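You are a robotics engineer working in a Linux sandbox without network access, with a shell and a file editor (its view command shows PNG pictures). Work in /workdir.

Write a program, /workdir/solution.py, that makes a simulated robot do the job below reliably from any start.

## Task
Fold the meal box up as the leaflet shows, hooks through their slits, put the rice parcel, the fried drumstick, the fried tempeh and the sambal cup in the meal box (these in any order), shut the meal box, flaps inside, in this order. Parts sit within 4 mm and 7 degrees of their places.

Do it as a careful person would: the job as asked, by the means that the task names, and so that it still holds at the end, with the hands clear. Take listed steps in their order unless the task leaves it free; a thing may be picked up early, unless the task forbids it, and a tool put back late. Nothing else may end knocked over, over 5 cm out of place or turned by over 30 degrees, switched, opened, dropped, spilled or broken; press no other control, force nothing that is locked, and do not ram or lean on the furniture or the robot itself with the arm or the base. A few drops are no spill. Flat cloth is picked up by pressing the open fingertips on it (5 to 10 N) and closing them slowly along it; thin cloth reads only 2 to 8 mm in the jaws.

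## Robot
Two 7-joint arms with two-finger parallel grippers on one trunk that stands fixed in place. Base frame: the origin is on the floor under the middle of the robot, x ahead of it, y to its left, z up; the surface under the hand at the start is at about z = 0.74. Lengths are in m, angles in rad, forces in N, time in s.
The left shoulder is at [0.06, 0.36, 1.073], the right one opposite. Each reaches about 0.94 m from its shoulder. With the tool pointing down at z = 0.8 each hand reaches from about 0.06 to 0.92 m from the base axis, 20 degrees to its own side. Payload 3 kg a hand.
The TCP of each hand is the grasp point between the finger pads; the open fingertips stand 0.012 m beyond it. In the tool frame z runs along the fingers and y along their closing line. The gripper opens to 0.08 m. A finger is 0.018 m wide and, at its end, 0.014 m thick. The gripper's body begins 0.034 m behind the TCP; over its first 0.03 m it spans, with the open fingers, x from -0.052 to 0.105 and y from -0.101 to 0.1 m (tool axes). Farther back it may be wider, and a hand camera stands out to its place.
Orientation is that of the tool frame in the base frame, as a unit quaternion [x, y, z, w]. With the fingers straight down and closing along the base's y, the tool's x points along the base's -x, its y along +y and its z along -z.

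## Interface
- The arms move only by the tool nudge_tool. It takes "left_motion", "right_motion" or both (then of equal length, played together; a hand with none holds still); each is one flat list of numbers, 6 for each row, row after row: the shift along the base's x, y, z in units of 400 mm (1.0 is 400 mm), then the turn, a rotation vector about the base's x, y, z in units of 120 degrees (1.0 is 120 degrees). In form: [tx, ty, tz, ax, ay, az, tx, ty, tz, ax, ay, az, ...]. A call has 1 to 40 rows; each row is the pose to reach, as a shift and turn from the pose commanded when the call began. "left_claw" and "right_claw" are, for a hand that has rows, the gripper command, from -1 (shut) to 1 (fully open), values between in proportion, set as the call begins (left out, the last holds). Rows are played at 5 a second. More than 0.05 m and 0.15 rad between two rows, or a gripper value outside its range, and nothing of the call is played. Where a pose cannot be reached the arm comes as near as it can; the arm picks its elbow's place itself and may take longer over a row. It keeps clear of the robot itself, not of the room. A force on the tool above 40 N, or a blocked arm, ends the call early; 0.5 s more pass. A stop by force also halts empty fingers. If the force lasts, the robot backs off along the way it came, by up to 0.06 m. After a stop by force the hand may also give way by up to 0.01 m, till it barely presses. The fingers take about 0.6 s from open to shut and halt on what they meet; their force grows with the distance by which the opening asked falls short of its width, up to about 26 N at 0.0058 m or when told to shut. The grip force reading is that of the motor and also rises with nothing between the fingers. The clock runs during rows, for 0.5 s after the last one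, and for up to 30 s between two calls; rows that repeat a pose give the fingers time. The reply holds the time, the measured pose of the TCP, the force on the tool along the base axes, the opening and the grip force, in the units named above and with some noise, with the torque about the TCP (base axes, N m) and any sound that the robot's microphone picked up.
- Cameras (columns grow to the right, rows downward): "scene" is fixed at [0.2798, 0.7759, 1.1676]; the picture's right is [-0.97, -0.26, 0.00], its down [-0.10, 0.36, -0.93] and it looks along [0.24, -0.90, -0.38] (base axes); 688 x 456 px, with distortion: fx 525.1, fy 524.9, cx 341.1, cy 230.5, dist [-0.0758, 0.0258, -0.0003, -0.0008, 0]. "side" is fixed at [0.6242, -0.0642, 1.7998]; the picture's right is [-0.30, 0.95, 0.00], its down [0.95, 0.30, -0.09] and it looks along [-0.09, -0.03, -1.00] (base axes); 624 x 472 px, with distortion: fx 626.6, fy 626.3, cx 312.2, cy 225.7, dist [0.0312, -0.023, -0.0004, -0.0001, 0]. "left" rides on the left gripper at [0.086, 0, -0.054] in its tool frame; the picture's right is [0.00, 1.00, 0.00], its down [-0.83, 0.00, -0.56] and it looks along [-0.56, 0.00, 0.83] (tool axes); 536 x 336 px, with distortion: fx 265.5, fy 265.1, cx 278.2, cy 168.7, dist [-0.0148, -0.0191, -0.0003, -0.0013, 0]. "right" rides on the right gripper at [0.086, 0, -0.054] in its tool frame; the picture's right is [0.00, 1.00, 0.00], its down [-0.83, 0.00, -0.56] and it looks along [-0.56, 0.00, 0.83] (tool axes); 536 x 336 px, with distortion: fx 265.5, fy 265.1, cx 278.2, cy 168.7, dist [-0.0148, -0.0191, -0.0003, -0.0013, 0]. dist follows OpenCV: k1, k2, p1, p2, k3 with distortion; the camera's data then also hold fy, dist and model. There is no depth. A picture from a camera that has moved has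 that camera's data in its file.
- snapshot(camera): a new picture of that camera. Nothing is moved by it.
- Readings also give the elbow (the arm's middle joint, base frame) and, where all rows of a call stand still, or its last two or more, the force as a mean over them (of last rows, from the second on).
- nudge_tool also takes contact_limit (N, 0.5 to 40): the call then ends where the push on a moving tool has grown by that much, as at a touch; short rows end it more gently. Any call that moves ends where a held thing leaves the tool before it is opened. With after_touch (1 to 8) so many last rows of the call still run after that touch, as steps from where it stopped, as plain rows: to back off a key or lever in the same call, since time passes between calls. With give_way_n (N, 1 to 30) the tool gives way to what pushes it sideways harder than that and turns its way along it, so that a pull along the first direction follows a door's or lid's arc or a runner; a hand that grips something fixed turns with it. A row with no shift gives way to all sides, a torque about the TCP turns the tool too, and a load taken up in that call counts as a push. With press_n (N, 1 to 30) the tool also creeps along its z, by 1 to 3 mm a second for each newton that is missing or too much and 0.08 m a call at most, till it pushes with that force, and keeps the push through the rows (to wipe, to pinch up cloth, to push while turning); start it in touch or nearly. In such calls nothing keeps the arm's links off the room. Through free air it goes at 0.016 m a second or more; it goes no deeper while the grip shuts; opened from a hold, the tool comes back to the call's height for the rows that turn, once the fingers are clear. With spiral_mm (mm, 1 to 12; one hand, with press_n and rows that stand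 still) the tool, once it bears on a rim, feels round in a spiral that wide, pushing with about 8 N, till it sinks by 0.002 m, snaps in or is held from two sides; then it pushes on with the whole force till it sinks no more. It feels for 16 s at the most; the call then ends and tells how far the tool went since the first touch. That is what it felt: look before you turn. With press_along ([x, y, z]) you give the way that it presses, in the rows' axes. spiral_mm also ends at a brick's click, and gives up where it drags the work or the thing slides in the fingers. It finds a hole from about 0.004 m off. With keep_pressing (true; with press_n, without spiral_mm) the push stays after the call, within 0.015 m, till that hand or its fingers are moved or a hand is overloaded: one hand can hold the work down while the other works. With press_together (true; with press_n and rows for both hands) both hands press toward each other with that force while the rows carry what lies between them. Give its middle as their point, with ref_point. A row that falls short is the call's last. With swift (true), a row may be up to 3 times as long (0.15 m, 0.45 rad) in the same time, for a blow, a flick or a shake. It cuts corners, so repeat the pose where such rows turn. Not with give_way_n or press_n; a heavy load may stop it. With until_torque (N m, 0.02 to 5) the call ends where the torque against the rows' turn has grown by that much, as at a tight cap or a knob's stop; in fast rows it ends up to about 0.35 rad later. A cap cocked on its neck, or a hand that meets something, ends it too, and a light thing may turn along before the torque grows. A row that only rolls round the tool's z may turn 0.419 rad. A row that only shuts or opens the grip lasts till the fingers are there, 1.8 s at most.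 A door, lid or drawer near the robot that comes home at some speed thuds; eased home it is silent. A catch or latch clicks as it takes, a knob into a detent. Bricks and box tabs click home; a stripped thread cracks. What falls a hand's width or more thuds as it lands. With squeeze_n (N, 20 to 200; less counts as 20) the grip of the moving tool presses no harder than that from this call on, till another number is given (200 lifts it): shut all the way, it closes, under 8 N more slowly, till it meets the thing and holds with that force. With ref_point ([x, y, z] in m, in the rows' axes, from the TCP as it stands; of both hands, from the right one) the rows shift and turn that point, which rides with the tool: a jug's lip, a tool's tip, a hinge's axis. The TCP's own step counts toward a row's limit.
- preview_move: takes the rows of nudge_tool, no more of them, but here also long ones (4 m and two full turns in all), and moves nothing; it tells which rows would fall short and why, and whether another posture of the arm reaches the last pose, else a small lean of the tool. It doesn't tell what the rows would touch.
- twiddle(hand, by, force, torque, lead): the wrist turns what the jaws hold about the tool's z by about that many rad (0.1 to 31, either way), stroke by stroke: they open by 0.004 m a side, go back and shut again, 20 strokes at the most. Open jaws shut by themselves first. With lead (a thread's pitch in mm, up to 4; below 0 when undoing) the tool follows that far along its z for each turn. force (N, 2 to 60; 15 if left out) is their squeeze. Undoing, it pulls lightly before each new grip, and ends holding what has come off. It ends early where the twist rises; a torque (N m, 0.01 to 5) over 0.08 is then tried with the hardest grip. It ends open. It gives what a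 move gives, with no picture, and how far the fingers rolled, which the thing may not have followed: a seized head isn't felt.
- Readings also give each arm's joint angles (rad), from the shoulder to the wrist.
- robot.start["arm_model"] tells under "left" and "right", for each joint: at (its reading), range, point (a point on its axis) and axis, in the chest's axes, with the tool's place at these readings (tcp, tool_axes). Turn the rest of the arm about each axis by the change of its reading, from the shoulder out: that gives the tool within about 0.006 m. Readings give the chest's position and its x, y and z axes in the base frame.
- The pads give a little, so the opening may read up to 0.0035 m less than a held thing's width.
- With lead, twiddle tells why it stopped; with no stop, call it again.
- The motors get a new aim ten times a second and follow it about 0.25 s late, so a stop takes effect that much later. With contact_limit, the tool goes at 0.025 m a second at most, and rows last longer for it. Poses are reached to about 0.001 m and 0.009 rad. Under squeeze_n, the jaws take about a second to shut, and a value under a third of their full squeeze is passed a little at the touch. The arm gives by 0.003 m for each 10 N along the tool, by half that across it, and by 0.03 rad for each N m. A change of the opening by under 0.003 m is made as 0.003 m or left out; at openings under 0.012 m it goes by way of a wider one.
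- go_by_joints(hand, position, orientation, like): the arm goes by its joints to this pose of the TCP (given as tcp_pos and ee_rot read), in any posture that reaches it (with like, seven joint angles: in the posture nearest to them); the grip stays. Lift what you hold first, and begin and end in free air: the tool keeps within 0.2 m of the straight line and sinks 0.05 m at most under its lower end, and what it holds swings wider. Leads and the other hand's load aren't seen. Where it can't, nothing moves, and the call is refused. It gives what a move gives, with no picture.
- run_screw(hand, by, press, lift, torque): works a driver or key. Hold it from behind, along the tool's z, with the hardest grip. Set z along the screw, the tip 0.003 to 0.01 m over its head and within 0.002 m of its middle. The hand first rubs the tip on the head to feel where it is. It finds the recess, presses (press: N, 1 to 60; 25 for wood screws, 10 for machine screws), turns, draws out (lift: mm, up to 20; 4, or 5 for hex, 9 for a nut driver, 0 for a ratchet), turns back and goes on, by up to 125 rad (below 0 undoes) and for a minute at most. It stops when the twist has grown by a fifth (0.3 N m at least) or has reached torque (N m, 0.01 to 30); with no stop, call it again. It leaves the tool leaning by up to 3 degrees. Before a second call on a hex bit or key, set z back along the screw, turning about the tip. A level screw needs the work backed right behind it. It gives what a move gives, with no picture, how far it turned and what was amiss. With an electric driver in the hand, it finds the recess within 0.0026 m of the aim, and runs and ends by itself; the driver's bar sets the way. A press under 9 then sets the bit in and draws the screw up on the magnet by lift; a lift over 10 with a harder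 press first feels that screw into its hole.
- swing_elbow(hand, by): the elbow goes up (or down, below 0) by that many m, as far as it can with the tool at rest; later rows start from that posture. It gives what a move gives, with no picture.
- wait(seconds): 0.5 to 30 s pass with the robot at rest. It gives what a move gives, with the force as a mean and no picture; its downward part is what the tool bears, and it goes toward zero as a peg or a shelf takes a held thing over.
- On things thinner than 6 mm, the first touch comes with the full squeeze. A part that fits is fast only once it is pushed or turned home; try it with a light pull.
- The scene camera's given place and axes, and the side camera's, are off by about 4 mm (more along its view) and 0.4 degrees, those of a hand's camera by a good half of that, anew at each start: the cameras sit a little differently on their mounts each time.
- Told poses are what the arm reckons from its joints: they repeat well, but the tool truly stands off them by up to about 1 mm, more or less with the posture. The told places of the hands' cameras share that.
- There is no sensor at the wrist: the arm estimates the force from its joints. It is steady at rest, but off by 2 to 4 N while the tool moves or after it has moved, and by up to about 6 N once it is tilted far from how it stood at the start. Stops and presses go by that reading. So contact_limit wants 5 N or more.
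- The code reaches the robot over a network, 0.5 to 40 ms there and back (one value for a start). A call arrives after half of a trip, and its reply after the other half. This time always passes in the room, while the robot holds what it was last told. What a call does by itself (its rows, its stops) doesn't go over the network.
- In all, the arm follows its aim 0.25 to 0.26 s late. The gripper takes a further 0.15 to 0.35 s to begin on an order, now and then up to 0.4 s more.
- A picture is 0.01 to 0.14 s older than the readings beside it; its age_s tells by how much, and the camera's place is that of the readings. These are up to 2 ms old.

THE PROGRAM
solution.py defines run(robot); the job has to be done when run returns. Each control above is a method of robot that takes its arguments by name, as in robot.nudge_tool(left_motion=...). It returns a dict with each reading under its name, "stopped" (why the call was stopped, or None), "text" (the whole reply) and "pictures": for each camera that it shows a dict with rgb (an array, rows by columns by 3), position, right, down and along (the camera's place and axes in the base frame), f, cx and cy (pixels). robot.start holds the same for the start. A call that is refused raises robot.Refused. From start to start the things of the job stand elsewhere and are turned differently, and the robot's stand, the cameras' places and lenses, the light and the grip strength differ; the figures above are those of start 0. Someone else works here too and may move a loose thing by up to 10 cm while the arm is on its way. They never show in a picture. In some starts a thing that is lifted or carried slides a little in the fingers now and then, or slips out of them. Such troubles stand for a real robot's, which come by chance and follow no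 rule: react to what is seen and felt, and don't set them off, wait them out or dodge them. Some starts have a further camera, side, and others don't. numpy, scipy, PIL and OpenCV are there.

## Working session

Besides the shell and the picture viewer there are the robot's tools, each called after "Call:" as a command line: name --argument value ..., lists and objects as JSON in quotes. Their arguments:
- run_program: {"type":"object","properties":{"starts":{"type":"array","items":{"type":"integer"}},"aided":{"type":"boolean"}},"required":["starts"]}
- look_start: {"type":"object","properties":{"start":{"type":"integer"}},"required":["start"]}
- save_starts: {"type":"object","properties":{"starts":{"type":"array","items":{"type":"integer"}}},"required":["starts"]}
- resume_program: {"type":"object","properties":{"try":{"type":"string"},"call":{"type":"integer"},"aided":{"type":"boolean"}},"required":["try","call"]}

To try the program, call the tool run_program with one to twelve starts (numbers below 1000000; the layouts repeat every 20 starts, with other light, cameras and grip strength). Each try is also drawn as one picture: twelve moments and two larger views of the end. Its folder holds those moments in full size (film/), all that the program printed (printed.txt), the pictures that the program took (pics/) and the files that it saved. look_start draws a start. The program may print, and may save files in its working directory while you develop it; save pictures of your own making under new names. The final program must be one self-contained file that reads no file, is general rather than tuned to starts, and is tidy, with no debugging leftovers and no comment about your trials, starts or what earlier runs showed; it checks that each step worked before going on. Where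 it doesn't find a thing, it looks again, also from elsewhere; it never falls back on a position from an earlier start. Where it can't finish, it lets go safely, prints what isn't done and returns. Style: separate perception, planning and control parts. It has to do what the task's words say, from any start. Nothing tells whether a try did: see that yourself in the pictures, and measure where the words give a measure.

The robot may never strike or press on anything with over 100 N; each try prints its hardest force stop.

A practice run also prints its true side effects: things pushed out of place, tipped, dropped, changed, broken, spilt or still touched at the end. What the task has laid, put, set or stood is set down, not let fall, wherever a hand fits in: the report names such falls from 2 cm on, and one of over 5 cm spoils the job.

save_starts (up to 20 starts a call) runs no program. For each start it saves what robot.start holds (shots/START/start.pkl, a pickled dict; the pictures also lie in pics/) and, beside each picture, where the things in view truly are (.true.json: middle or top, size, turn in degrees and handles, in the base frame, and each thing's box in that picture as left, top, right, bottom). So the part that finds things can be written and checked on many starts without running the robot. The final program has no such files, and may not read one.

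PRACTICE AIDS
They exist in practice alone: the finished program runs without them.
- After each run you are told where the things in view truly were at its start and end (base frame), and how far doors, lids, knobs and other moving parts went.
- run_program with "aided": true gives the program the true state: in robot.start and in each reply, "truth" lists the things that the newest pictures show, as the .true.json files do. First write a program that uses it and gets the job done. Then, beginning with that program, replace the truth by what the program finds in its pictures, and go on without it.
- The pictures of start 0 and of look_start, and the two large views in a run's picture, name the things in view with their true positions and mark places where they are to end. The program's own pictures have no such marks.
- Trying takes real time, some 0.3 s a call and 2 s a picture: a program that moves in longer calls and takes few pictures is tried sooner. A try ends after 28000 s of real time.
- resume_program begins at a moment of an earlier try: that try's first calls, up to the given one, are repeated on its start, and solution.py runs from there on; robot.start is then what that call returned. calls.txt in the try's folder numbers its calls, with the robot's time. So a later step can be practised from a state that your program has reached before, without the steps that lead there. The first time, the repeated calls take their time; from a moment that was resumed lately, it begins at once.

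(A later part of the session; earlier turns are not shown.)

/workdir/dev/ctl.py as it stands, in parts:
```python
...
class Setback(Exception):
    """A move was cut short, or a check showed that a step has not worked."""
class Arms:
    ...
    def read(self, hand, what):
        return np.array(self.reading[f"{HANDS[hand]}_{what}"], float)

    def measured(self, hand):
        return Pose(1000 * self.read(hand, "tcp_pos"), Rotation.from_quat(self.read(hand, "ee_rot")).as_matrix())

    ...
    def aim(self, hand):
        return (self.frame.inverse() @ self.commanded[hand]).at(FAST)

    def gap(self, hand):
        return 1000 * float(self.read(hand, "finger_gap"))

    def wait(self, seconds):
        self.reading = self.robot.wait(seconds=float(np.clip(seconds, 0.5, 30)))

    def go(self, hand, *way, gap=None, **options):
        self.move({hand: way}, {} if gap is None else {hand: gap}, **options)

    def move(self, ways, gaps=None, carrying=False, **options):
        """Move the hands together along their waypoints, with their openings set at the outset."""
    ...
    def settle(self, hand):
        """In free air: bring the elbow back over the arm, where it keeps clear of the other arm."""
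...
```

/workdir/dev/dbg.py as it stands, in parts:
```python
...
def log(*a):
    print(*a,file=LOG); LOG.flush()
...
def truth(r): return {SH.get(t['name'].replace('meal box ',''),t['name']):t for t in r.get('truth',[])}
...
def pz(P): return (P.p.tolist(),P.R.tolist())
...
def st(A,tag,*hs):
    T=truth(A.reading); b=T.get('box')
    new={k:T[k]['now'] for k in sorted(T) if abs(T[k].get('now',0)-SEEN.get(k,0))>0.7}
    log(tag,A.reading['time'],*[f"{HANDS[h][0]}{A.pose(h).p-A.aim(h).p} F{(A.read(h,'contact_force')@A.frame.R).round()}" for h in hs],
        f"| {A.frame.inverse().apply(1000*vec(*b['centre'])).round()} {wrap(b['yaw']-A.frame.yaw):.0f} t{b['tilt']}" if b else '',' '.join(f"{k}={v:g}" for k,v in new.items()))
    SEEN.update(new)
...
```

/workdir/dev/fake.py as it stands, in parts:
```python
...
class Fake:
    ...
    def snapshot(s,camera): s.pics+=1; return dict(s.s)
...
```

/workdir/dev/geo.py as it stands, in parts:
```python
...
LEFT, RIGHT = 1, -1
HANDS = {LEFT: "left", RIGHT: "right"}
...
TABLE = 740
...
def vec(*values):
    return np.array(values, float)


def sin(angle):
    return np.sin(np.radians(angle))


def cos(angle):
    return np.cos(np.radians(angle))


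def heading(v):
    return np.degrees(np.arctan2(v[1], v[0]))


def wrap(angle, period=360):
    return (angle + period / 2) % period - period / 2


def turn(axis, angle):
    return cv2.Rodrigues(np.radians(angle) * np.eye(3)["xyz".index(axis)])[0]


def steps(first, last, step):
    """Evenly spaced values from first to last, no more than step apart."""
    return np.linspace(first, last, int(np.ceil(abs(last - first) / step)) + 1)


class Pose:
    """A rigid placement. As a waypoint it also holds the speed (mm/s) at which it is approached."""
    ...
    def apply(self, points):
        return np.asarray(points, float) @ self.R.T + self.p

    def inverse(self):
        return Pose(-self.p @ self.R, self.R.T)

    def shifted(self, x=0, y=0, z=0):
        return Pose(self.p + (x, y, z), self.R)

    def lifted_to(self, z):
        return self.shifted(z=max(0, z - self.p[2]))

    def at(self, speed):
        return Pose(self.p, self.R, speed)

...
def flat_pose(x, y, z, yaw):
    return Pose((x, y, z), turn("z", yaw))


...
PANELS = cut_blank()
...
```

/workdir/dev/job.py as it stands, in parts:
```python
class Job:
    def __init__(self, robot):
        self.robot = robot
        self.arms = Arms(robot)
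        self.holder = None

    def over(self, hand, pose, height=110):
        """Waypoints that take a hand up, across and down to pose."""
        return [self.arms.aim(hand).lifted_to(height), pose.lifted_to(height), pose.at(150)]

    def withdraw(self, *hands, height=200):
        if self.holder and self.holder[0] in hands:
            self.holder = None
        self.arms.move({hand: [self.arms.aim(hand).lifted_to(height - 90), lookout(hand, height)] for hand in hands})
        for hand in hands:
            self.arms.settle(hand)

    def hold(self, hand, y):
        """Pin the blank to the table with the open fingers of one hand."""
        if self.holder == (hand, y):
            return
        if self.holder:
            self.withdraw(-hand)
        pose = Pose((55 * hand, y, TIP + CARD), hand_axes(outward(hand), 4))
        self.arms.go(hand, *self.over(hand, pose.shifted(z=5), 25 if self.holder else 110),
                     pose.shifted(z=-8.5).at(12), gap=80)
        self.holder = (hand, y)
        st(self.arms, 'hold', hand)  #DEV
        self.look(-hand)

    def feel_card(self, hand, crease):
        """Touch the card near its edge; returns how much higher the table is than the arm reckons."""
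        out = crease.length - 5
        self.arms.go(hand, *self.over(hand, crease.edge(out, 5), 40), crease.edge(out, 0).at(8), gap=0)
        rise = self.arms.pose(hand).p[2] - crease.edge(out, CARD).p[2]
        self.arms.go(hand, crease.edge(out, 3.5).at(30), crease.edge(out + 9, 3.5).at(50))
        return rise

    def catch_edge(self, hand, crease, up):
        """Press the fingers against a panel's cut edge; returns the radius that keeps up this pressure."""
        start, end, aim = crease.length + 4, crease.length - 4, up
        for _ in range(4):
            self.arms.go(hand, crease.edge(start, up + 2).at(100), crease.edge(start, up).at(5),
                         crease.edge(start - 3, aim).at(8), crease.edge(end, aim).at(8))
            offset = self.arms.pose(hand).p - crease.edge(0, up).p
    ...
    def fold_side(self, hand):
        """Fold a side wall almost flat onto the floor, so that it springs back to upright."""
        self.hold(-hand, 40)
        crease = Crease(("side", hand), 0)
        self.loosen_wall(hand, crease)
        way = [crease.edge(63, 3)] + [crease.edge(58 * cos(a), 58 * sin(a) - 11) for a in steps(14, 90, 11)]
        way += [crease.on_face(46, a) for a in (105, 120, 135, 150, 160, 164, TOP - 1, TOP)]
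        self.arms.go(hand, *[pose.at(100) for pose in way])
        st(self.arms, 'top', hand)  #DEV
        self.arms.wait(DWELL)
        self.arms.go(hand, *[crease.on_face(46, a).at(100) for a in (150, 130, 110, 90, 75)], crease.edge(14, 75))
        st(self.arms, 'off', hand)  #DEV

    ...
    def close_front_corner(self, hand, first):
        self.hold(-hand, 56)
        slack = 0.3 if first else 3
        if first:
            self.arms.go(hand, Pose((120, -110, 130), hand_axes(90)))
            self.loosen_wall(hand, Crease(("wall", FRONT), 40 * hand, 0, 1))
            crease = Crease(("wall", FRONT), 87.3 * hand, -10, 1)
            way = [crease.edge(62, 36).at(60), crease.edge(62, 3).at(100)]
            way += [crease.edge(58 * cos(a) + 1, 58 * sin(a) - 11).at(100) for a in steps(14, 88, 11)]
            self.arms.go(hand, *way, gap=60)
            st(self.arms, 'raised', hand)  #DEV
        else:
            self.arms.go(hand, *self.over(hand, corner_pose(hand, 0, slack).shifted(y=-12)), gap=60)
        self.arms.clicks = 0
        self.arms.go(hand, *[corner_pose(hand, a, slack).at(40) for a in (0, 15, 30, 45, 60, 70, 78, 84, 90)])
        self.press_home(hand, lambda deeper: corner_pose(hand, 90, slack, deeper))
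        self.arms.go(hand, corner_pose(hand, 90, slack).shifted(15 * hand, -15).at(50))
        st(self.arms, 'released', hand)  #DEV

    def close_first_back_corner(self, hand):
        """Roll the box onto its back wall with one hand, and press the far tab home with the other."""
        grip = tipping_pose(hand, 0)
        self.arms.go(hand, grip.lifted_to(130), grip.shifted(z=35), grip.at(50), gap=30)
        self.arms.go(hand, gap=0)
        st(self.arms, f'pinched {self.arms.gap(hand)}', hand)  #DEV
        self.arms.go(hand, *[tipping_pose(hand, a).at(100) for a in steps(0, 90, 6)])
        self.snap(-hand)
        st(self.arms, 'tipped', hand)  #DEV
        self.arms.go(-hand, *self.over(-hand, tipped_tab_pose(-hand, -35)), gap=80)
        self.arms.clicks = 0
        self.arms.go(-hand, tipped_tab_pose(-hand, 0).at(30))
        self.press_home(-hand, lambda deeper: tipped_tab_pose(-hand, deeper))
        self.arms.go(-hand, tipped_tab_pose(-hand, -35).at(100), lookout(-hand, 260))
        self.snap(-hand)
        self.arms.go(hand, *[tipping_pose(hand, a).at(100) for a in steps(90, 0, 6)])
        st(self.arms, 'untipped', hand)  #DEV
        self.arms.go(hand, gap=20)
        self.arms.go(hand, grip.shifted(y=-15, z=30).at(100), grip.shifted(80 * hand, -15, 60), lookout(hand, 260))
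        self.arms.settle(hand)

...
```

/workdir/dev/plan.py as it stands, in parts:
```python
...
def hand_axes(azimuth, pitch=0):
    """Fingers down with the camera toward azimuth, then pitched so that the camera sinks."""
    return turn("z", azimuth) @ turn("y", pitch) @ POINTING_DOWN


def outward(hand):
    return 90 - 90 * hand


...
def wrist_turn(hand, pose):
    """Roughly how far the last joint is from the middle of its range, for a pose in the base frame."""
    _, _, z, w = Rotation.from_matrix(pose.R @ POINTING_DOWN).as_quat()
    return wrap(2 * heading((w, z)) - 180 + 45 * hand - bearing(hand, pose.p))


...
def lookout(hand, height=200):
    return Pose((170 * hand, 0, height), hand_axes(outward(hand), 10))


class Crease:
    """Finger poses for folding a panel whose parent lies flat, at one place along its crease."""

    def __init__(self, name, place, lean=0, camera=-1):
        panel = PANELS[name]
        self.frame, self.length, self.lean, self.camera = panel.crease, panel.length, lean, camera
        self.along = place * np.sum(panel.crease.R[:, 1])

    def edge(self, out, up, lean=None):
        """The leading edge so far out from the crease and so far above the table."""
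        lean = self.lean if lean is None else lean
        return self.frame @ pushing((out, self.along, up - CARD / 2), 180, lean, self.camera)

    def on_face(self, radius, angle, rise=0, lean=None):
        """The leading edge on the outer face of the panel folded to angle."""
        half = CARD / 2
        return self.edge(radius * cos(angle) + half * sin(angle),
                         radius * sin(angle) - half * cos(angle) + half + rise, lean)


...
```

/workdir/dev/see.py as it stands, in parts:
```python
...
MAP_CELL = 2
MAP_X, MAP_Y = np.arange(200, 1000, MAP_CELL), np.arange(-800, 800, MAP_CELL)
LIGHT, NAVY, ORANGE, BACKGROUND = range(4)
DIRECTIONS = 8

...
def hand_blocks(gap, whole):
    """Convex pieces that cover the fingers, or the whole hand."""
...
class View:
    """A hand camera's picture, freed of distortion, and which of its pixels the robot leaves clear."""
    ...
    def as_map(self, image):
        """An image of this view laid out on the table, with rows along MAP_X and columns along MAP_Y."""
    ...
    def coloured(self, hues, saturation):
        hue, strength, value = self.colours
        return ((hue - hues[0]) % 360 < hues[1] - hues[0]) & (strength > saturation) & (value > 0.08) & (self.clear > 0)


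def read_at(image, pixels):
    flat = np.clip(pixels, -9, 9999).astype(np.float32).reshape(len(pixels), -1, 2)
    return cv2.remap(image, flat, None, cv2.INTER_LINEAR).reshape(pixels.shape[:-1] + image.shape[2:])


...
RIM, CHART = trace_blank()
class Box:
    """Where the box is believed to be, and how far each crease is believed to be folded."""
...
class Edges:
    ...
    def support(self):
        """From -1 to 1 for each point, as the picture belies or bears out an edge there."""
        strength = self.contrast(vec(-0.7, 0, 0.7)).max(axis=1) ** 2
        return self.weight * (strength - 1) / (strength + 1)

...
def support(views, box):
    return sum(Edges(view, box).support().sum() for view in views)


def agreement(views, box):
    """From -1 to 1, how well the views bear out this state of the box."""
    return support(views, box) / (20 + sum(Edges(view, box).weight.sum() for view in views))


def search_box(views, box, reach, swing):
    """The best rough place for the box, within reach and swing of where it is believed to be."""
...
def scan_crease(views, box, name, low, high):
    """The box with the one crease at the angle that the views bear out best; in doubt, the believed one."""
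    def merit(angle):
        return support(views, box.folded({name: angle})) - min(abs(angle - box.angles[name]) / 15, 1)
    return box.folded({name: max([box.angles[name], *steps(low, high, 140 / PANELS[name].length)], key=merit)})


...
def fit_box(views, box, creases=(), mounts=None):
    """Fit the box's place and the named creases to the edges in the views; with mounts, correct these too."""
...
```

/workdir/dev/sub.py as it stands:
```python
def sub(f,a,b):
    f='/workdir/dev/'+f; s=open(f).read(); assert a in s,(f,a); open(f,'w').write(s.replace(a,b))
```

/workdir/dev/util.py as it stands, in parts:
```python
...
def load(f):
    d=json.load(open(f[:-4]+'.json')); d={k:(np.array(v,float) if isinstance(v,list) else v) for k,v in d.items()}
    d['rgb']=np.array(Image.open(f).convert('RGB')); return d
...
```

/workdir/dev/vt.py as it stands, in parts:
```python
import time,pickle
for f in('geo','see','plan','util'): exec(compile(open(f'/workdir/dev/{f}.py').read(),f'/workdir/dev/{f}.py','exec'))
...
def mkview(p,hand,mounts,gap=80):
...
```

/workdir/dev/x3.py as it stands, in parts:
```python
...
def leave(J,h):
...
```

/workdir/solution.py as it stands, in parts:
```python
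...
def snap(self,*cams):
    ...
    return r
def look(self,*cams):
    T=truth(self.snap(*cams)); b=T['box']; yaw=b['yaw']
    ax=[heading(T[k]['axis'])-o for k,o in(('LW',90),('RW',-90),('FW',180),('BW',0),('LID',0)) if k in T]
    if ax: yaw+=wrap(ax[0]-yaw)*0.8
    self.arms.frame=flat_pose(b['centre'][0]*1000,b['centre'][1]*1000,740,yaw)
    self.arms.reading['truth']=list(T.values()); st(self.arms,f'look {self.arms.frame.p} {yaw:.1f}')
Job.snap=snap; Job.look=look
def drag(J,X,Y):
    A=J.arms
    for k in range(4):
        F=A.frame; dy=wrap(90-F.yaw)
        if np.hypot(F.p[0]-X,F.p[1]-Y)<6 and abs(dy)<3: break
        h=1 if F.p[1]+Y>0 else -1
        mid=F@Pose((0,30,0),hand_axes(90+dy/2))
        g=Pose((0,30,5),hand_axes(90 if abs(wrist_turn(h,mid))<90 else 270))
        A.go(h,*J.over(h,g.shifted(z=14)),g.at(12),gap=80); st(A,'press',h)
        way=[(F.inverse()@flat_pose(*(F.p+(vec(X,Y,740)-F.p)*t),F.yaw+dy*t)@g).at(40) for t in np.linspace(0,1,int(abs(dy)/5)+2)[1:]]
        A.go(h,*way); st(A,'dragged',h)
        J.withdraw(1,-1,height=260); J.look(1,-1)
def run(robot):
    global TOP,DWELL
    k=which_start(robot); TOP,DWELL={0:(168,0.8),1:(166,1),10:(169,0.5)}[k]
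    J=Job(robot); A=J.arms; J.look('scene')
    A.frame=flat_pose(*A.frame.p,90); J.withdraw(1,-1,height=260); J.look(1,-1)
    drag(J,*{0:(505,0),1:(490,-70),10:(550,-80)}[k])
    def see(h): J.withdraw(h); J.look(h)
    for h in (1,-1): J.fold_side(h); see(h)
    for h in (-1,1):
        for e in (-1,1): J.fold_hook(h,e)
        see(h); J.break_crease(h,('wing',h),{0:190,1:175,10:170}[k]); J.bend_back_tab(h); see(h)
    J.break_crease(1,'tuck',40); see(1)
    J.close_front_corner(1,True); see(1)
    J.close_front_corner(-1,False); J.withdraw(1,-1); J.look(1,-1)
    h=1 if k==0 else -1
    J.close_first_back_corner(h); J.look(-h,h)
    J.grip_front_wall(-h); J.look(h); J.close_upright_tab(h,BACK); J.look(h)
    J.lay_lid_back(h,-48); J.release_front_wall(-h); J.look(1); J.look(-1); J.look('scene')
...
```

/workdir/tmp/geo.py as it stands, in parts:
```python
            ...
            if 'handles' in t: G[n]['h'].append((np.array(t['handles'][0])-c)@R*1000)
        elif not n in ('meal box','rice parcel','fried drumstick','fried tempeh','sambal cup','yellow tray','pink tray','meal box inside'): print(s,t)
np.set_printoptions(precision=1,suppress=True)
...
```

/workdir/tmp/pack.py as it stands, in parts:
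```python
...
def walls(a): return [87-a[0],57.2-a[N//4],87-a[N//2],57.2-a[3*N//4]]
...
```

View /workdir/tmp/layouts.png

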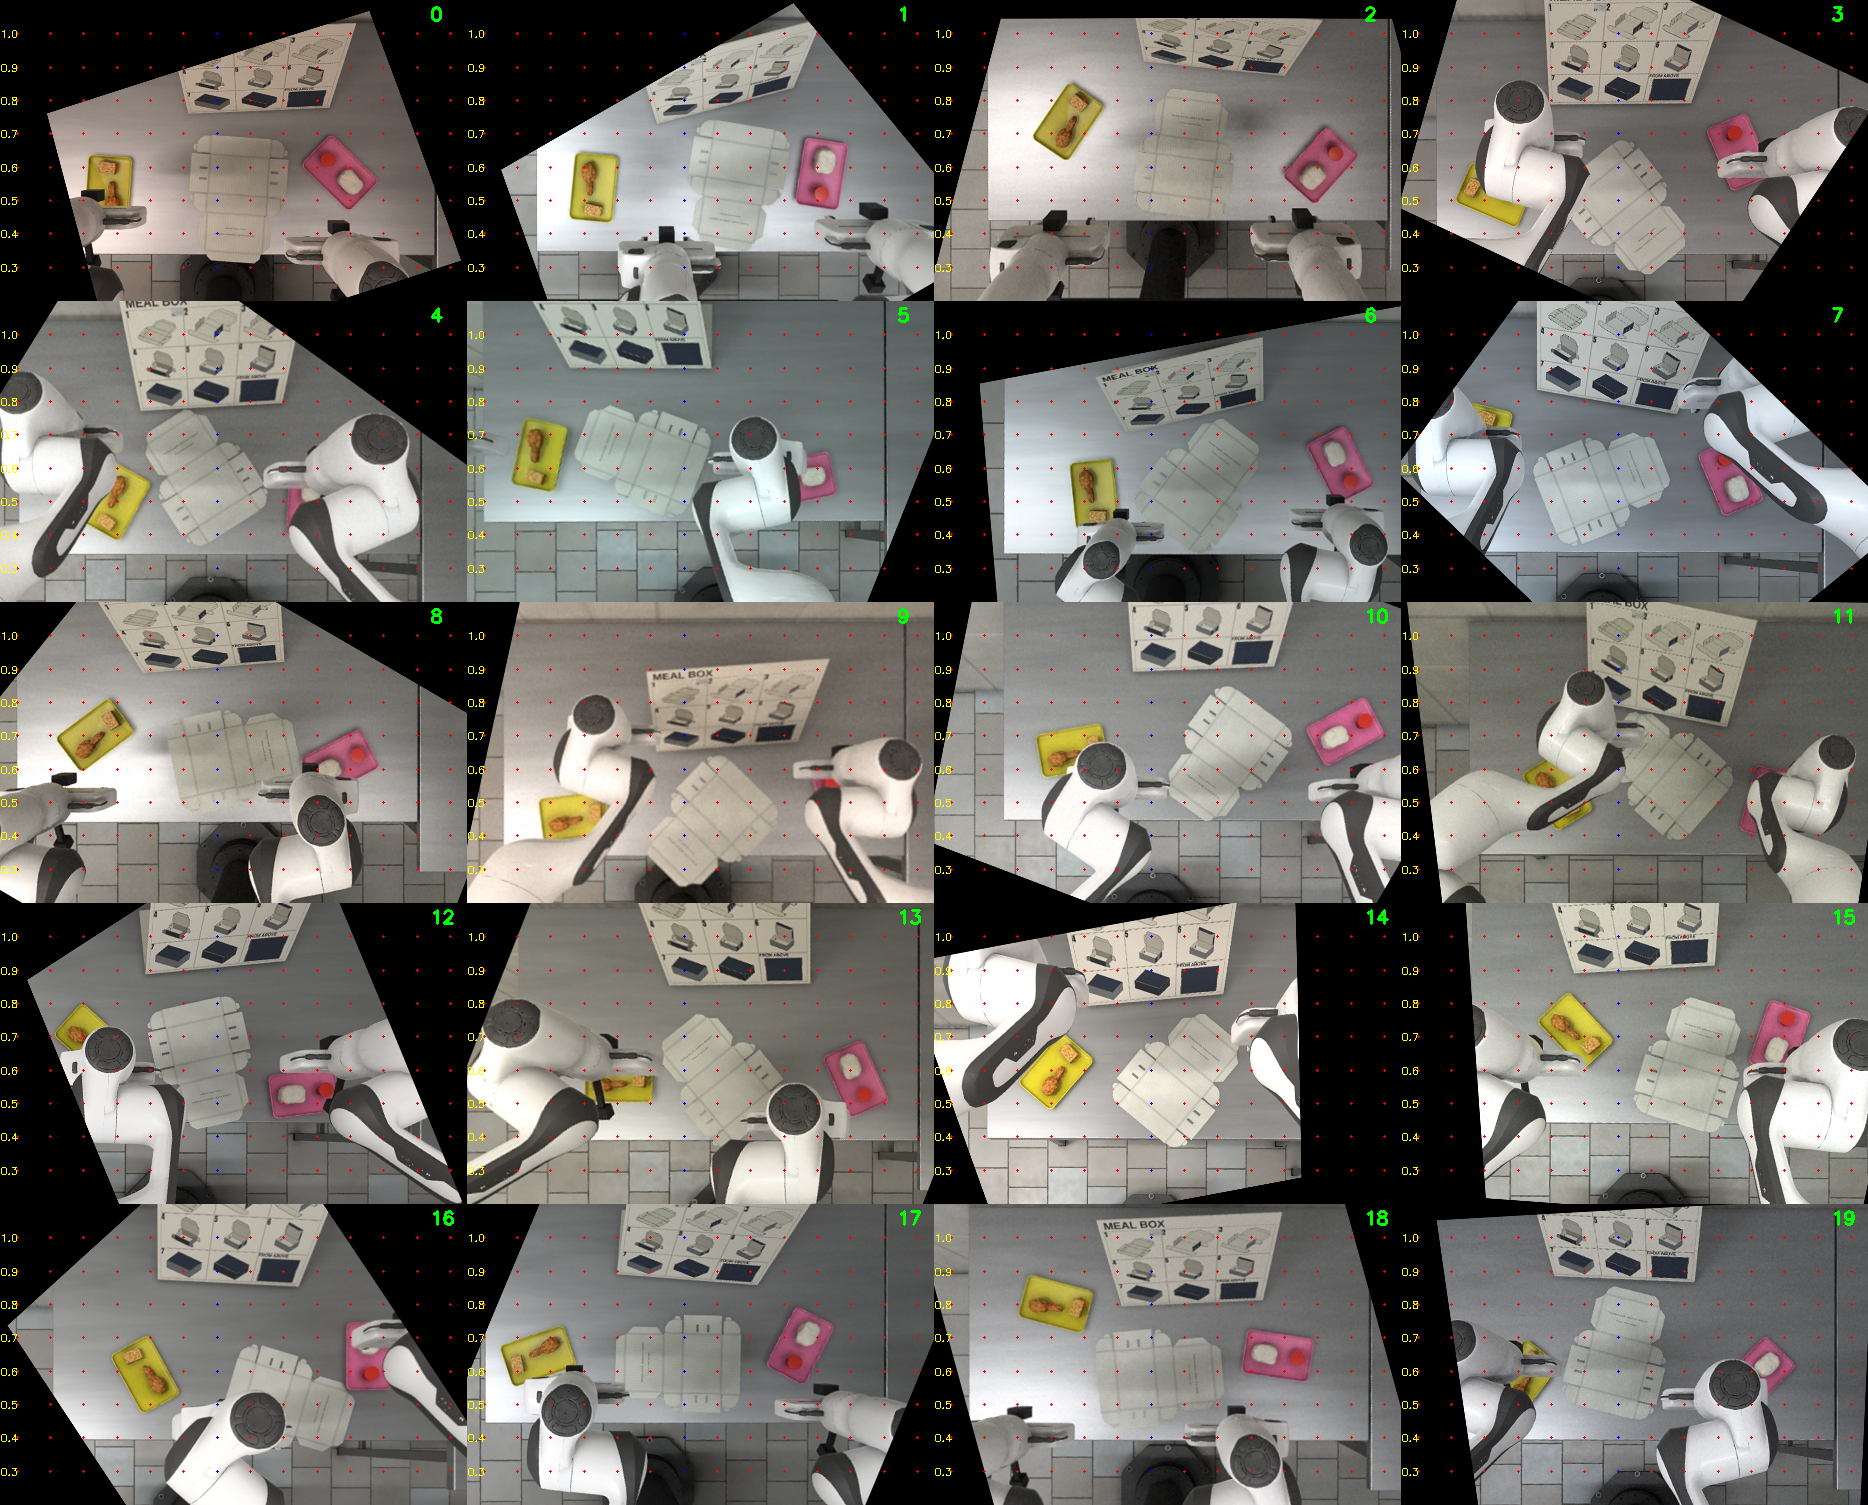

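```bash
cd /workdir && cat runs/019_start0/log.txt | cut -c1-170 | head -130; ls runs/038_start0 runs/038_start0/pics
```

```text
look [578. -67. 740.] 86.0 1.1 | [0. 0. 1.] 0 t0 
look [578. -67. 740.] 86.0 4.4 | [0. 0. 1.] 0 t0 
press 9.8 r[ 0.7 -0.4  8.4] F[-3.  6. 17.] | [ 1. -1.  1.] 0 t0 
dragged 12.9 r[ 0.3 -4.5  8.5] F[-3. -5. 13.] | [57. 69.  1.] 3 t0 LW=0.9
look [512.  -5. 740.] 89.3 16.6 | [0. 0. 1.] -0 t0 
press 21.8 r[ 1.  -0.6  8.5] F[-4.  7. 18.] | [1. 0. 1.] -0 t0 
dragged 22.7 r[-0.1 -3.9  8.4] F[-3. -2. 15.] | [5. 3. 1.] 1 t0 
look [508.   0. 740.] 89.5 26.6 | [0. 0. 1.] 0 t0 
hold 30.4 r[ 0.2 -0.3  9. ] F[-3.  8. 23.] | [0. 0. 1.] 0 t0 
look [508.   0. 740.] 89.5 30.4 | [0. 0. 1.] 0 t0 
caught up 1.1 du -1.4 37.1 l[2.6 0.3 0.7] F[ 6. -1.  1.] | [ 0. -1.  1.] 0 t0 
prised 40.0 l[ 2.3 -0.3  2.3] F[ 8. -0.  4.] | [ 0. -1.  1.] 0 t0 RW=41.1
loose 41.0 l[0.1 1.  0.2] F[-1.  1. -0.] | [ 0. -1.  1.] 0 t0 RW=15
top 45.7 l[-0.1  0.6  0.1] F[ 0. -1.  2.] | [ 0. -1.  1.] 0 t0 RW=168.6
off 48.8 l[ 0.3  0.1 -0.2] F[-0. -1. -1.] | [ 0. -1.  1.] 0 t0 RW=91.2
look [509.   0. 740.] 89.5 50.1 | [0. 0. 1.] 0 t0 
hold 56.3 l[-0.6  0.   9. ] F[ 5.  6. 23.] | [-1. -0.  1.] -1 t0 
look [509.  -1. 740.] 89.3 56.3 | [0. 0. 1.] -0 t0 
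caught up 0.7 du -1.0 62.5 r[-3.  -0.3  0. ] F[-5.  1.  0.] | [0. 0. 1.] -0 t0 LW=-0
prised 65.4 r[-2.8 -0.3  1.8] F[-7.  1.  4.] | [0. 0. 1.] 1 t0 LW=41.6
loose 66.3 r[0.2 1.2 0. ] F[ 2.  2. -1.] | [0. 0. 1.] 1 t0 LW=15.4
top 70.6 r[-0.2  0.3  0.4] F[ 2.  2. -0.] | [0. 0. 1.] 1 t0 LW=167.7
off 73.6 r[-1.   0.8  0.5] F[ 1.  1. -1.] | [0. 0. 1.] 1 t0 LW=91.4
look [509.  -1. 740.] 89.5 75.7 | [0. 0. 1.] 0 t0 
hold 79.7 l[-0.4 -0.7  9.2] F[ 4.  7. 23.] | [0. 0. 1.] 0 t0 
look [509.  -1. 740.] 89.5 79.7 | [0. 0. 1.] 0 t0 
caught up 0.6 du -0.5 85.5 r[-3.5 -0.2  0. ] F[-4. -2. -1.] | [ 0. -1.  1.] 0 t0 
hook 89.2 r[-0.4  0.2  0.9] F[2. 0. 0.] | [ 0. -1.  1.] 0 t0 FLH=172
off 90.1 r[-0.6  0.3  0. ] F[-0.  1. -1.] | [ 0. -1.  1.] 0 t0 FLH=88.9
caught up 0.4 du -0.5 95.6 r[-3.5  0.6  0.4] F[-9.  3.  2.] | [ 0. -1.  1.] 0 t0 
hook 99.3 r[ 0.1 -0.2  1.2] F[2. 3. 2.] | [ 0. -1.  1.] -1 t0 BLH=172
off 100.3 r[-0.3  0.   0.2] F[-0.  1. -0.] | [ 0. -1.  1.] -1 t0 BLH=89.5
look [510.  -1. 740.] 89.3 101.8 | [0. 0. 1.] -0 t0 
hold 105.2 l[-0.   0.3  9.1] F[ 6.  5. 24.] | [1. 0. 1.] 1 t0 
look [510.   0. 740.] 89.5 105.2 | [0. 0. 1.] 0 t0 
('wing', -1) met 109.5 r[-2.1 -0.1  0.3] F[-7.  0.  4.] | [-1. -0.  1.] -1 t0 BLH=88.4
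top 113.6 r[-0.2 -0.1  0.4] F[-1.  2.  0.] | [-1.  1.  1.] -1 t0 LWG=74.7
off 114.5 r[ 0.2 -0.2  0.5] F[ 1. -0. -1.] | [-1.  1.  1.] -1 t0 LWG=35
caught up 0.4 du 0.2 118.2 r[-4.2 -0.1  0.2] F[-10.  -1.  -0.] | [-1. -0.  1.] -1 t0 BLH=154.2
tab 121.9 r[-0.5  0.3 -0.1] F[-0.  1. -0.] | [-1. -0.  1.] -1 t0 BLH=88.5 BLT=125.6
off 123.6 r[-0.5  0.4  0.4] F[ 1.  0. -1.] | [-1. -0.  1.] -1 t0 BLT=62.1
look [510.  -1. 740.] 88.9 125.1 | [0. 0. 1.] 0 t0 
hold 131.2 r[ 0.4 -0.6  8.8] F[-3.  8. 20.] | [0. 0. 1.] 0 t0 FLH=87.7
look [510.  -1. 740.] 89.3 131.2 | [0. 0. 1.] -0 t0 
caught up 0.8 du -0.7 137.5 l[ 3.3 -0.4  1. ] F[ 6. -1. -0.] | [ 1. -1.  1.] -0 t0 
hook 141.3 l[-0.2  0.1  1.3] F[ 1. -0. -0.] | [ 0. -1.  1.] -0 t0 FRH=172
off 142.2 l[-0.1  0.1  0.5] F[ 1.  0. -1.] | [ 0. -1.  1.] -0 t0 FRH=88.7
caught up 0.7 du -0.9 147.7 l[3.1 0.1 0.1] F[10.  1.  2.] | [ 0. -1.  1.] -0 t0 
hook 151.4 l[-0.2 -0.   1.2] F[1. 1. 2.] | [ 0. -1.  1.] -0 t0 BRH=172
off 152.3 l[-0.2  0.   0.9] F[ 1. -0. -2.] | [ 0. -1.  1.] -0 t0 BRH=88.9
look [512.  -1. 740.] 89.3 154.0 | [0. 0. 1.] -0 t0 
hold 157.6 r[-0.2 -0.6  8.8] F[-3.  7. 21.] | [-0.  1.  1.] -0 t0 
look [511.  -1. 740.] 89.3 157.6 | [0. 0. 1.] -0 t0 
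('wing', 1) met 161.9 l[1.4 0.  0.4] F[7. 1. 0.] | [ 0. -1.  1.] -0 t0 BRH=87.9
top 166.0 l[-0.1  0.6  0.9] F[3. 0. 0.] | [ 1. -1.  1.] 1 t0 RWG=72.2
off 167.0 l[-0.5  0.2  0.3] F[-1.  0.  0.] | [ 1. -1.  1.] 1 t0 LID=0.9 RWG=33.5
caught up 0.7 du -0.8 170.7 l[3.2 0.4 0.4] F[ 8. -0.  1.] | [ 1. -1.  1.] 1 t0 BRH=118.8
SHORT [(1, array([82.7, 88. , 37.8]), array([107.7,  88.3,  52. ]), [-1.944, -0.372, 2.656, 2.538, 0.581, 0.314, -1.401])]
runs/038_start0:
calls.txt
film
film.png
joints.txt
log.txt
pics
printed.txt
solution.py
state.txt

runs/038_start0/pics:
315_scene.json
315_scene.png
321_scene.json
321_scene.png
330_scene.json
330_scene.png
331_right.json
331_right.png
340_left.json
340_left.png
341_right.json
341_right.png
343_scene.json
343_scene.png
```

```bash
cd /workdir && cat >> dev/see.py <<'EOF'


def locate_box(views, box, scans=None, reach=130, swing=36):
    """The state of the box that the views bear out, or None. Scans gives the creases in doubt, with their ranges."""
    def refined(guess):
        for name, (low, high) in (scans or {}).items():
            guess = scan_crease(views, guess, name, low, high)
        return fit_box(views, guess, [name for name, angle in guess.angles.items() if angle > 5])

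    found = [refined(fit_box(views, box))]
    if agreement(views, found[0]) < 0.55:
        found.append(refined(fit_box(views, search_box(views, box, reach, swing))))
    best = max(found, key=lambda each: support(views, each))
    return best if agreement(views, best) > 0.2 else None


class Table:
    """The table's front edge, and the room on it that the trays and the leaflet leave."""

    FREE_DEPTH = 315

    def __init__(self, views):
        self.edge = self.find_edge(views)
        taken = sum(view.as_map(np.uint8(view.coloured(*colour))) for view in views for colour in (YELLOW, PINK)) > 0
        taken = ndimage.binary_opening(taken, iterations=2)
        taken[MAP_X > (self.edge or 0) + self.FREE_DEPTH] = True
        self.room = MAP_CELL * (ndimage.distance_transform_edt(~taken) - ndimage.distance_transform_edt(taken))

    @staticmethod
    def find_edge(views):
        """Of the lines that run right across in front of the robot, the farthest; the others are on the floor."""
        lines, seen = 0, 0
        for view in views:
            plan = cv2.GaussianBlur(view.as_map(np.log(view.rgb + 10)), (0, 0), sigmaX=4, sigmaY=0.7)
            slope = np.linalg.norm(np.gradient(plan, axis=0), axis=2)
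            usual = cv2.blur(slope, (1, 15))
            clear = (view.as_map(view.clear) > 0) & (np.abs(MAP_Y) < 450)
            lines = lines | ndimage.maximum_filter1d((slope > 1.7 * usual + 0.004) & clear, 3, axis=0)
            seen = seen | clear
        share = lines.sum(axis=1) / np.maximum(seen.sum(axis=1), 200) * (MAP_X < 600)
        rows = np.flatnonzero((share > 0.55) & (share == ndimage.maximum_filter1d(share, 9)))
        trace_edge(share)  #DEV
        return MAP_X[rows[-1]] if len(rows) else None

    def room_at(self, points):
        return read_at(self.room, (points[..., ::-1] - (MAP_Y[0], MAP_X[0])) / MAP_CELL)
EOF
python3 - <<'EOF'
exec(open('/workdir/dev/sub.py').read())
import os; os.chdir('/workdir'); print(open('dev/sub.py').read())
EOF
sed -i 's/^DIRECTIONS = 8$/DIRECTIONS = 8\nYELLOW, PINK, RED, FRIED = ((45, 75), 0.35), ((305, 348), 0.25), ((-12, 12), 0.55), ((14, 45), 0.4)/' dev/see.py
cat > tmp/v3.py <<'EOF'
exec(open('/workdir/dev/vt.py').read())
def trace_edge(s): print('   ',[(int(MAP_X[i]),round(float(s[i]),2)) for i in np.flatnonzero((s>.25)&(s==ndimage.maximum_filter1d(s,9)))])
ims=[]
for k in range(20):
    s=pickle.load(open(f'/workdir/shots/{k}/start.pkl','rb')); M={1:Pose(),-1:Pose()}
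    V=[mkview(s['pictures'][n],h,M) for h,n in HANDS.items()]
    print(k,1000*vec(*s['left_tcp_pos']).round(3),1000*vec(*s['right_tcp_pos']).round(3),end=''); T=Table(V)
EOF
python3 tmp/v3.py
```

```text
def sub(f,a,b):
    f='/workdir/dev/'+f; s=open(f).read(); assert a in s,(f,a); open(f,'w').write(s.replace(a,b))

0 [ 513.  220. 1039.] [ 456. -256. 1062.]    [(402, 0.25), (520, 0.33)]
1 [ 481.   64. 1009.] [ 550. -318. 1075.]    [(432, 0.35), (494, 0.25), (558, 0.28)]
2 [ 593.  140. 1034.] [ 585. -344. 1010.]    []
3 [ 560.  223. 1009.] [ 519. -262. 1011.]    []
4 [ 577.  319. 1001.] [ 488. -167. 1064.]    []
5 [ 592.  372. 1021.] [ 558. -245.  982.]    []
6 [484.  40. 986.] [ 528. -449. 1038.]    [(532, 0.28)]
7 [579. 350. 984.] [ 670. -185.  998.]    [(566, 0.3)]
8 [591. 257. 998.] [ 614. -256. 1012.]    []
9 [651. 164. 975.] [ 576. -337.  977.]    []
10 [ 480.   67. 1037.] [ 477. -426. 1035.]    [(440, 1.0)]
11 [ 567.   18. 1000.] [ 457. -442.  985.]    []
12 [ 529.  344. 1023.] [ 558. -134.  998.]    []
13 [ 525.   18. 1058.] [ 411. -357. 1057.]    [(372, 0.56), (390, 0.86), (392, 0.86), (510, 0.32)]
14 [ 614.  228. 1042.] [ 526. -247. 1070.]    []
15 [ 534.  105. 1043.] [ 511. -406. 1060.]    []
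16 [ 408.   39. 1062.] [ 601. -338.  997.]    [(370, 0.53), (388, 0.74)]
17 [ 580.  306. 1052.] [ 537. -231.  986.]    [(530, 0.4)]
18 [ 482.  210. 1058.] [ 482. -212. 1051.]    [(482, 0.38), (536, 0.3)]
19 [551. 182. 996.] [ 476. -240. 1065.]    [(544, 0.26)]
```

```bash
cd /workdir && python3 - <<'EOF'
exec(open('/workdir/dev/sub.py').read())
sub('plan.py','''class Crease:
''','''def survey_pose(hand):
    """In the base frame: high over the table's front edge, looking across the table."""
    return Pose((350, 310 * hand, TABLE + 420), hand_axes(180))


def roomiest(table, outline, yaw, near):
    """The place close to near at which an outline, turned by yaw, keeps clear of the other things."""
    xs, ys = np.meshgrid(table.edge + np.arange(45, 131, 5), np.arange(-250, 251, 5))
    places = np.column_stack([xs.ravel(), ys.ravel()])
    crowding = np.maximum(20 - table.room_at(places[:, None] + outline @ turn("z", yaw)[:2, :2].T), 0)
    cost = np.sum(crowding ** 2, axis=1) + np.sum((places - near) ** 2, axis=1) / 100
    return flat_pose(*places[cost.argmin()], TABLE, yaw)


def folding_place(table):
    """The lid hangs over the table's edge, and there is room for the fingers beside the walls."""
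    outline = vec(*[(180 * side, y) for side in HANDS for y in steps(-130, 110, 20)])
    return roomiest(table, outline, 90, (table.edge + np.clip(520 - table.edge, 115, 130), 0))


def slide_path(table, frame, goal):
    """Places that take the flat blank toward goal, by a good quarter turn at the most."""
    swing = wrap(goal.yaw - frame.yaw)
    path = [roomiest(table, RIM[::6, 1:3], frame.yaw + by, goal.p[:2]) for by in steps(0, swing, 8)[:-1]]
    return ([] if abs(swing) < 16 else path[:13]) + ([goal] if len(path) <= 13 else [])


class Crease:
''')
sub('job.py','''        self.holder = None

    def over''','''        self.holder = None
        self.mounts = {hand: Pose() for hand in HANDS}
        self.box = Box(flat_pose(600, 0, TABLE, 0), dict.fromkeys(PANELS, 0))

    def view(self, hand):
        name = HANDS[hand]
        reply = self.robot.snapshot(camera=name)
        parts = [self.arms.measured(each).apply(part)
                 for each in HANDS for part in hand_blocks(self.arms.gap(each), whole=each != hand)]
        trace_view(self, hand, reply, parts)  #DEV
        return View(hand, reply["pictures"][name], self.mounts, parts)

    def believe(self, box):
        self.box, self.arms.frame = box, box.frame

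    def look(self, *hands, scans=None, **search):
        views = [self.view(hand) for hand in hands]
        box = locate_box(views, self.box, scans, **search)
        trace_look(self, views, box, scans)  #DEV
        if not box:
            raise Setback("the box is not to be seen")
        self.believe(box)
        return views

    def go_high(self, *hands):
        """Take hands to where they overlook the whole table."""
        self.arms.move({hand: [self.arms.aim(hand).lifted_to(260), self.arms.frame.inverse() @ survey_pose(hand)]
                        for hand in hands}, dict.fromkeys(hands, 80))
        for hand in hands:
            self.arms.settle(hand)

    def survey(self):
        self.go_high(*HANDS)
        self.table = Table(self.look(*HANDS, reach=320, swing=180))

    def slide_blank(self, goal):
        """Press on the blank with the open fingers and take it along."""
        frame = self.box.frame
        path = slide_path(self.table, frame, goal)
        log('path', [vec(*p.p[:2], p.yaw).round() for p in path[::3] + path[-1:]])  #DEV
        hand = LEFT if frame.p[1] + goal.p[1] > 0 else RIGHT
        press = min((Pose((0, 15, 5), hand_axes(azimuth)) for azimuth in (90, 270)),
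                    key=lambda pose: max(abs(wrist_turn(hand, place @ pose)) for place in [frame] + path))
        self.arms.go(hand, press.shifted(z=150), press.shifted(z=14).at(150), press.at(12))
        self.arms.go(hand, *[(frame.inverse() @ place @ press).at(50) for place in path])
        st(self.arms, 'slid', hand)  #DEV
        self.believe(Box(path[-1], self.box.angles))
        self.go_high(hand)

    def calibrate(self):
        """Find how the cameras truly sit on the hands, by seeing the blank from three sides with each."""
        views = []
        for hand in HANDS:
            for azimuth in outward(hand) + hand * vec(120, -120, 0):
                self.arms.go(hand, Pose((90 * cos(azimuth), 90 * sin(azimuth) + 20, 200), hand_axes(azimuth)))
                views.append(self.view(hand))
            self.arms.go(hand, lookout(hand, 260).shifted(130 * hand))
            self.arms.settle(hand)
        for _ in range(2):
            box = fit_box(views, self.box, mounts=self.mounts)
            trace_look(self, views, box, None)  #DEV
            self.believe(box)
        log('mounts', [(m.p, np.degrees(Rotation.from_matrix(m.R).as_rotvec()).round(2).tolist()) for m in self.mounts.values()])  #DEV

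    def over''')
sub('job.py','''        self.snap(-hand)
        st(self.arms, 'tipped\'''','''        st(self.arms, 'tipped\'''')
sub('job.py','''lookout(-hand, 260))
        self.snap(-hand)
''','''lookout(-hand, 260))
''')
sub('job.py','slack = 0.3 if first else 3','slack = -0.7 if first else 3')
sub('job.py','for a in steps(0, 90, 6)])','for a in steps(0, 91.5, 6)])')
sub('job.py','TOP - 1, TOP','167, 168')
sub('job.py','wait(DWELL)','wait(0.8)')
s=open('/workdir/dev/dbg.py').read()
s=s[:s.index('def look(self')]+'''Job.snap=snap
import pickle
LR={1:'R',-1:'L'}; FB={-1:'F',1:'B'}
TN={'lid':'LID','tuck':'TF'}
for s_ in(1,-1):
    TN['side',s_]=LR[s_]+'W'; TN['wing',s_]=LR[s_]+'WG'; TN['wall',s_]=FB[s_]+'W'
    for e_ in(1,-1): TN['tab',s_,e_]=FB[e_]+LR[s_]+'T'; TN['hook',s_,e_]=FB[e_]+LR[s_]+'H'
LOOKS=open('looks.txt','w'); VIEWS=[]; TR={}
def trace_edge(s): log('edge',[(int(MAP_X[i]),round(float(s[i]),2)) for i in np.flatnonzero((s>.3)&(s==ndimage.maximum_filter1d(s,9)))])
def trace_view(J,hand,reply,parts):
    TR.update(truth(reply)); p=reply['pictures'][HANDS[hand]]
    VIEWS.append(dict(hand=hand,t=reply['time'],pos=list(map(float,p['position'])),arms={h:(pz(J.arms.measured(h)),J.arms.gap(h)) for h in HANDS}))
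def true_frame():
    b=TR['box']; yaw=b['yaw']
    ax=[heading(TR[k]['axis'])-o for k,o in(('LW',90),('RW',-90),('FW',180),('BW',0),('LID',0)) if k in TR]
    if ax and abs(wrap(ax[0]-yaw))<2: yaw+=wrap(ax[0]-yaw)*0.8
    return flat_pose(b['centre'][0]*1000,b['centre'][1]*1000,740,yaw)
def bz(b): return b and (b.frame.p.tolist(),float(b.frame.yaw),{k:float(v) for k,v in b.angles.items()})
def trace_look(J,views,box,scans):
    rec=dict(views=VIEWS[-len(views):],prior=bz(J.box),box=bz(box),scans=scans,mounts={h:pz(m) for h,m in J.mounts.items()})
    s=f"LOOK{len(VIEWS)} {VIEWS[-1]['t']} {''.join(HANDS[v.hand][0] for v in views)}"
    if box: s+=f" {box.frame.p[:2]} {box.frame.yaw:.1f} a{agreement(views,box):.2f}"
    if 'box' in TR:
        F=true_frame(); rec['true']=bz(Box(F,{k:TR.get(n,{}).get('now',0) for k,n in TN.items()}))
        if box:
            s+=f" err{F.inverse().apply(box.frame.p)[:2]} {wrap(box.frame.yaw-F.yaw):.1f} "
            s+=' '.join(f"{n}={box.angles[k]:.0f}/{TR[n]['now']:.0f}" for k,n in TN.items() if n in TR and (k in(scans or()) or abs(box.angles[k]-TR[n]['now'])>max(3,300/PANELS[k].length)))
    elif box: s+=' '+' '.join(f"{TN[k]}={box.angles[k]:.0f}" for k in scans or())
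    log(s); print(repr(rec),file=LOOKS); LOOKS.flush()
'''
open('/workdir/dev/dbg.py','w').write(s)
EOF
cat > dev/x6.py <<'EOF'
def front(J):
    A=J.arms; J.survey(); goal=folding_place(J.table); log('goal',J.table.edge,goal.p)
    for k in range(6):
        off=goal.inverse()@J.box.frame
        if np.linalg.norm(off.p)<8 and abs(off.yaw)<4: break
        J.slide_blank(goal); J.look(1,-1)
    J.calibrate()
def run(robot):
    J=Job(robot); A=J.arms; front(J); J.withdraw(1,-1); J.look(1); J.look(-1)
    T=dict(TR); F=A.frame.inverse()
    for a,b in(('fried drumstick','rice parcel'),('fried tempeh','sambal cup')):
        P={}
        for h,n in((1,a),(-1,b)):
            t=T[n]; c=[flat_pose(t['centre'][0]*1000,t['centre'][1]*1000,740,t['yaw']+k*180+90*(n=='fried tempeh'))@Pose((0,0,0),hand_axes(-90)) for k in(0,1)]
            P[h]=F@min(c,key=lambda g:abs(wrist_turn(h,g)))
        for z,back in((170,40),(80,0)):
            A.move({h:[(p@Pose((back,0,0))).shifted(z=z)] for h,p in P.items()}); J.view(1); J.view(-1)
    print(repr(dict(views=VIEWS,truth=TR)),file=open('food.txt','w'))
EOF
python3 dev/mk.py geo.py see.py plan.py ctl.py job.py dbg.py x6.py && python3 -m pyflakes solution.py 2>&1 | head
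```

```text
python3.13: No module named pyflakesTraceback (most recent call last):
  File "<stdin>", line 110, in <module>
ValueError: substring not found
```

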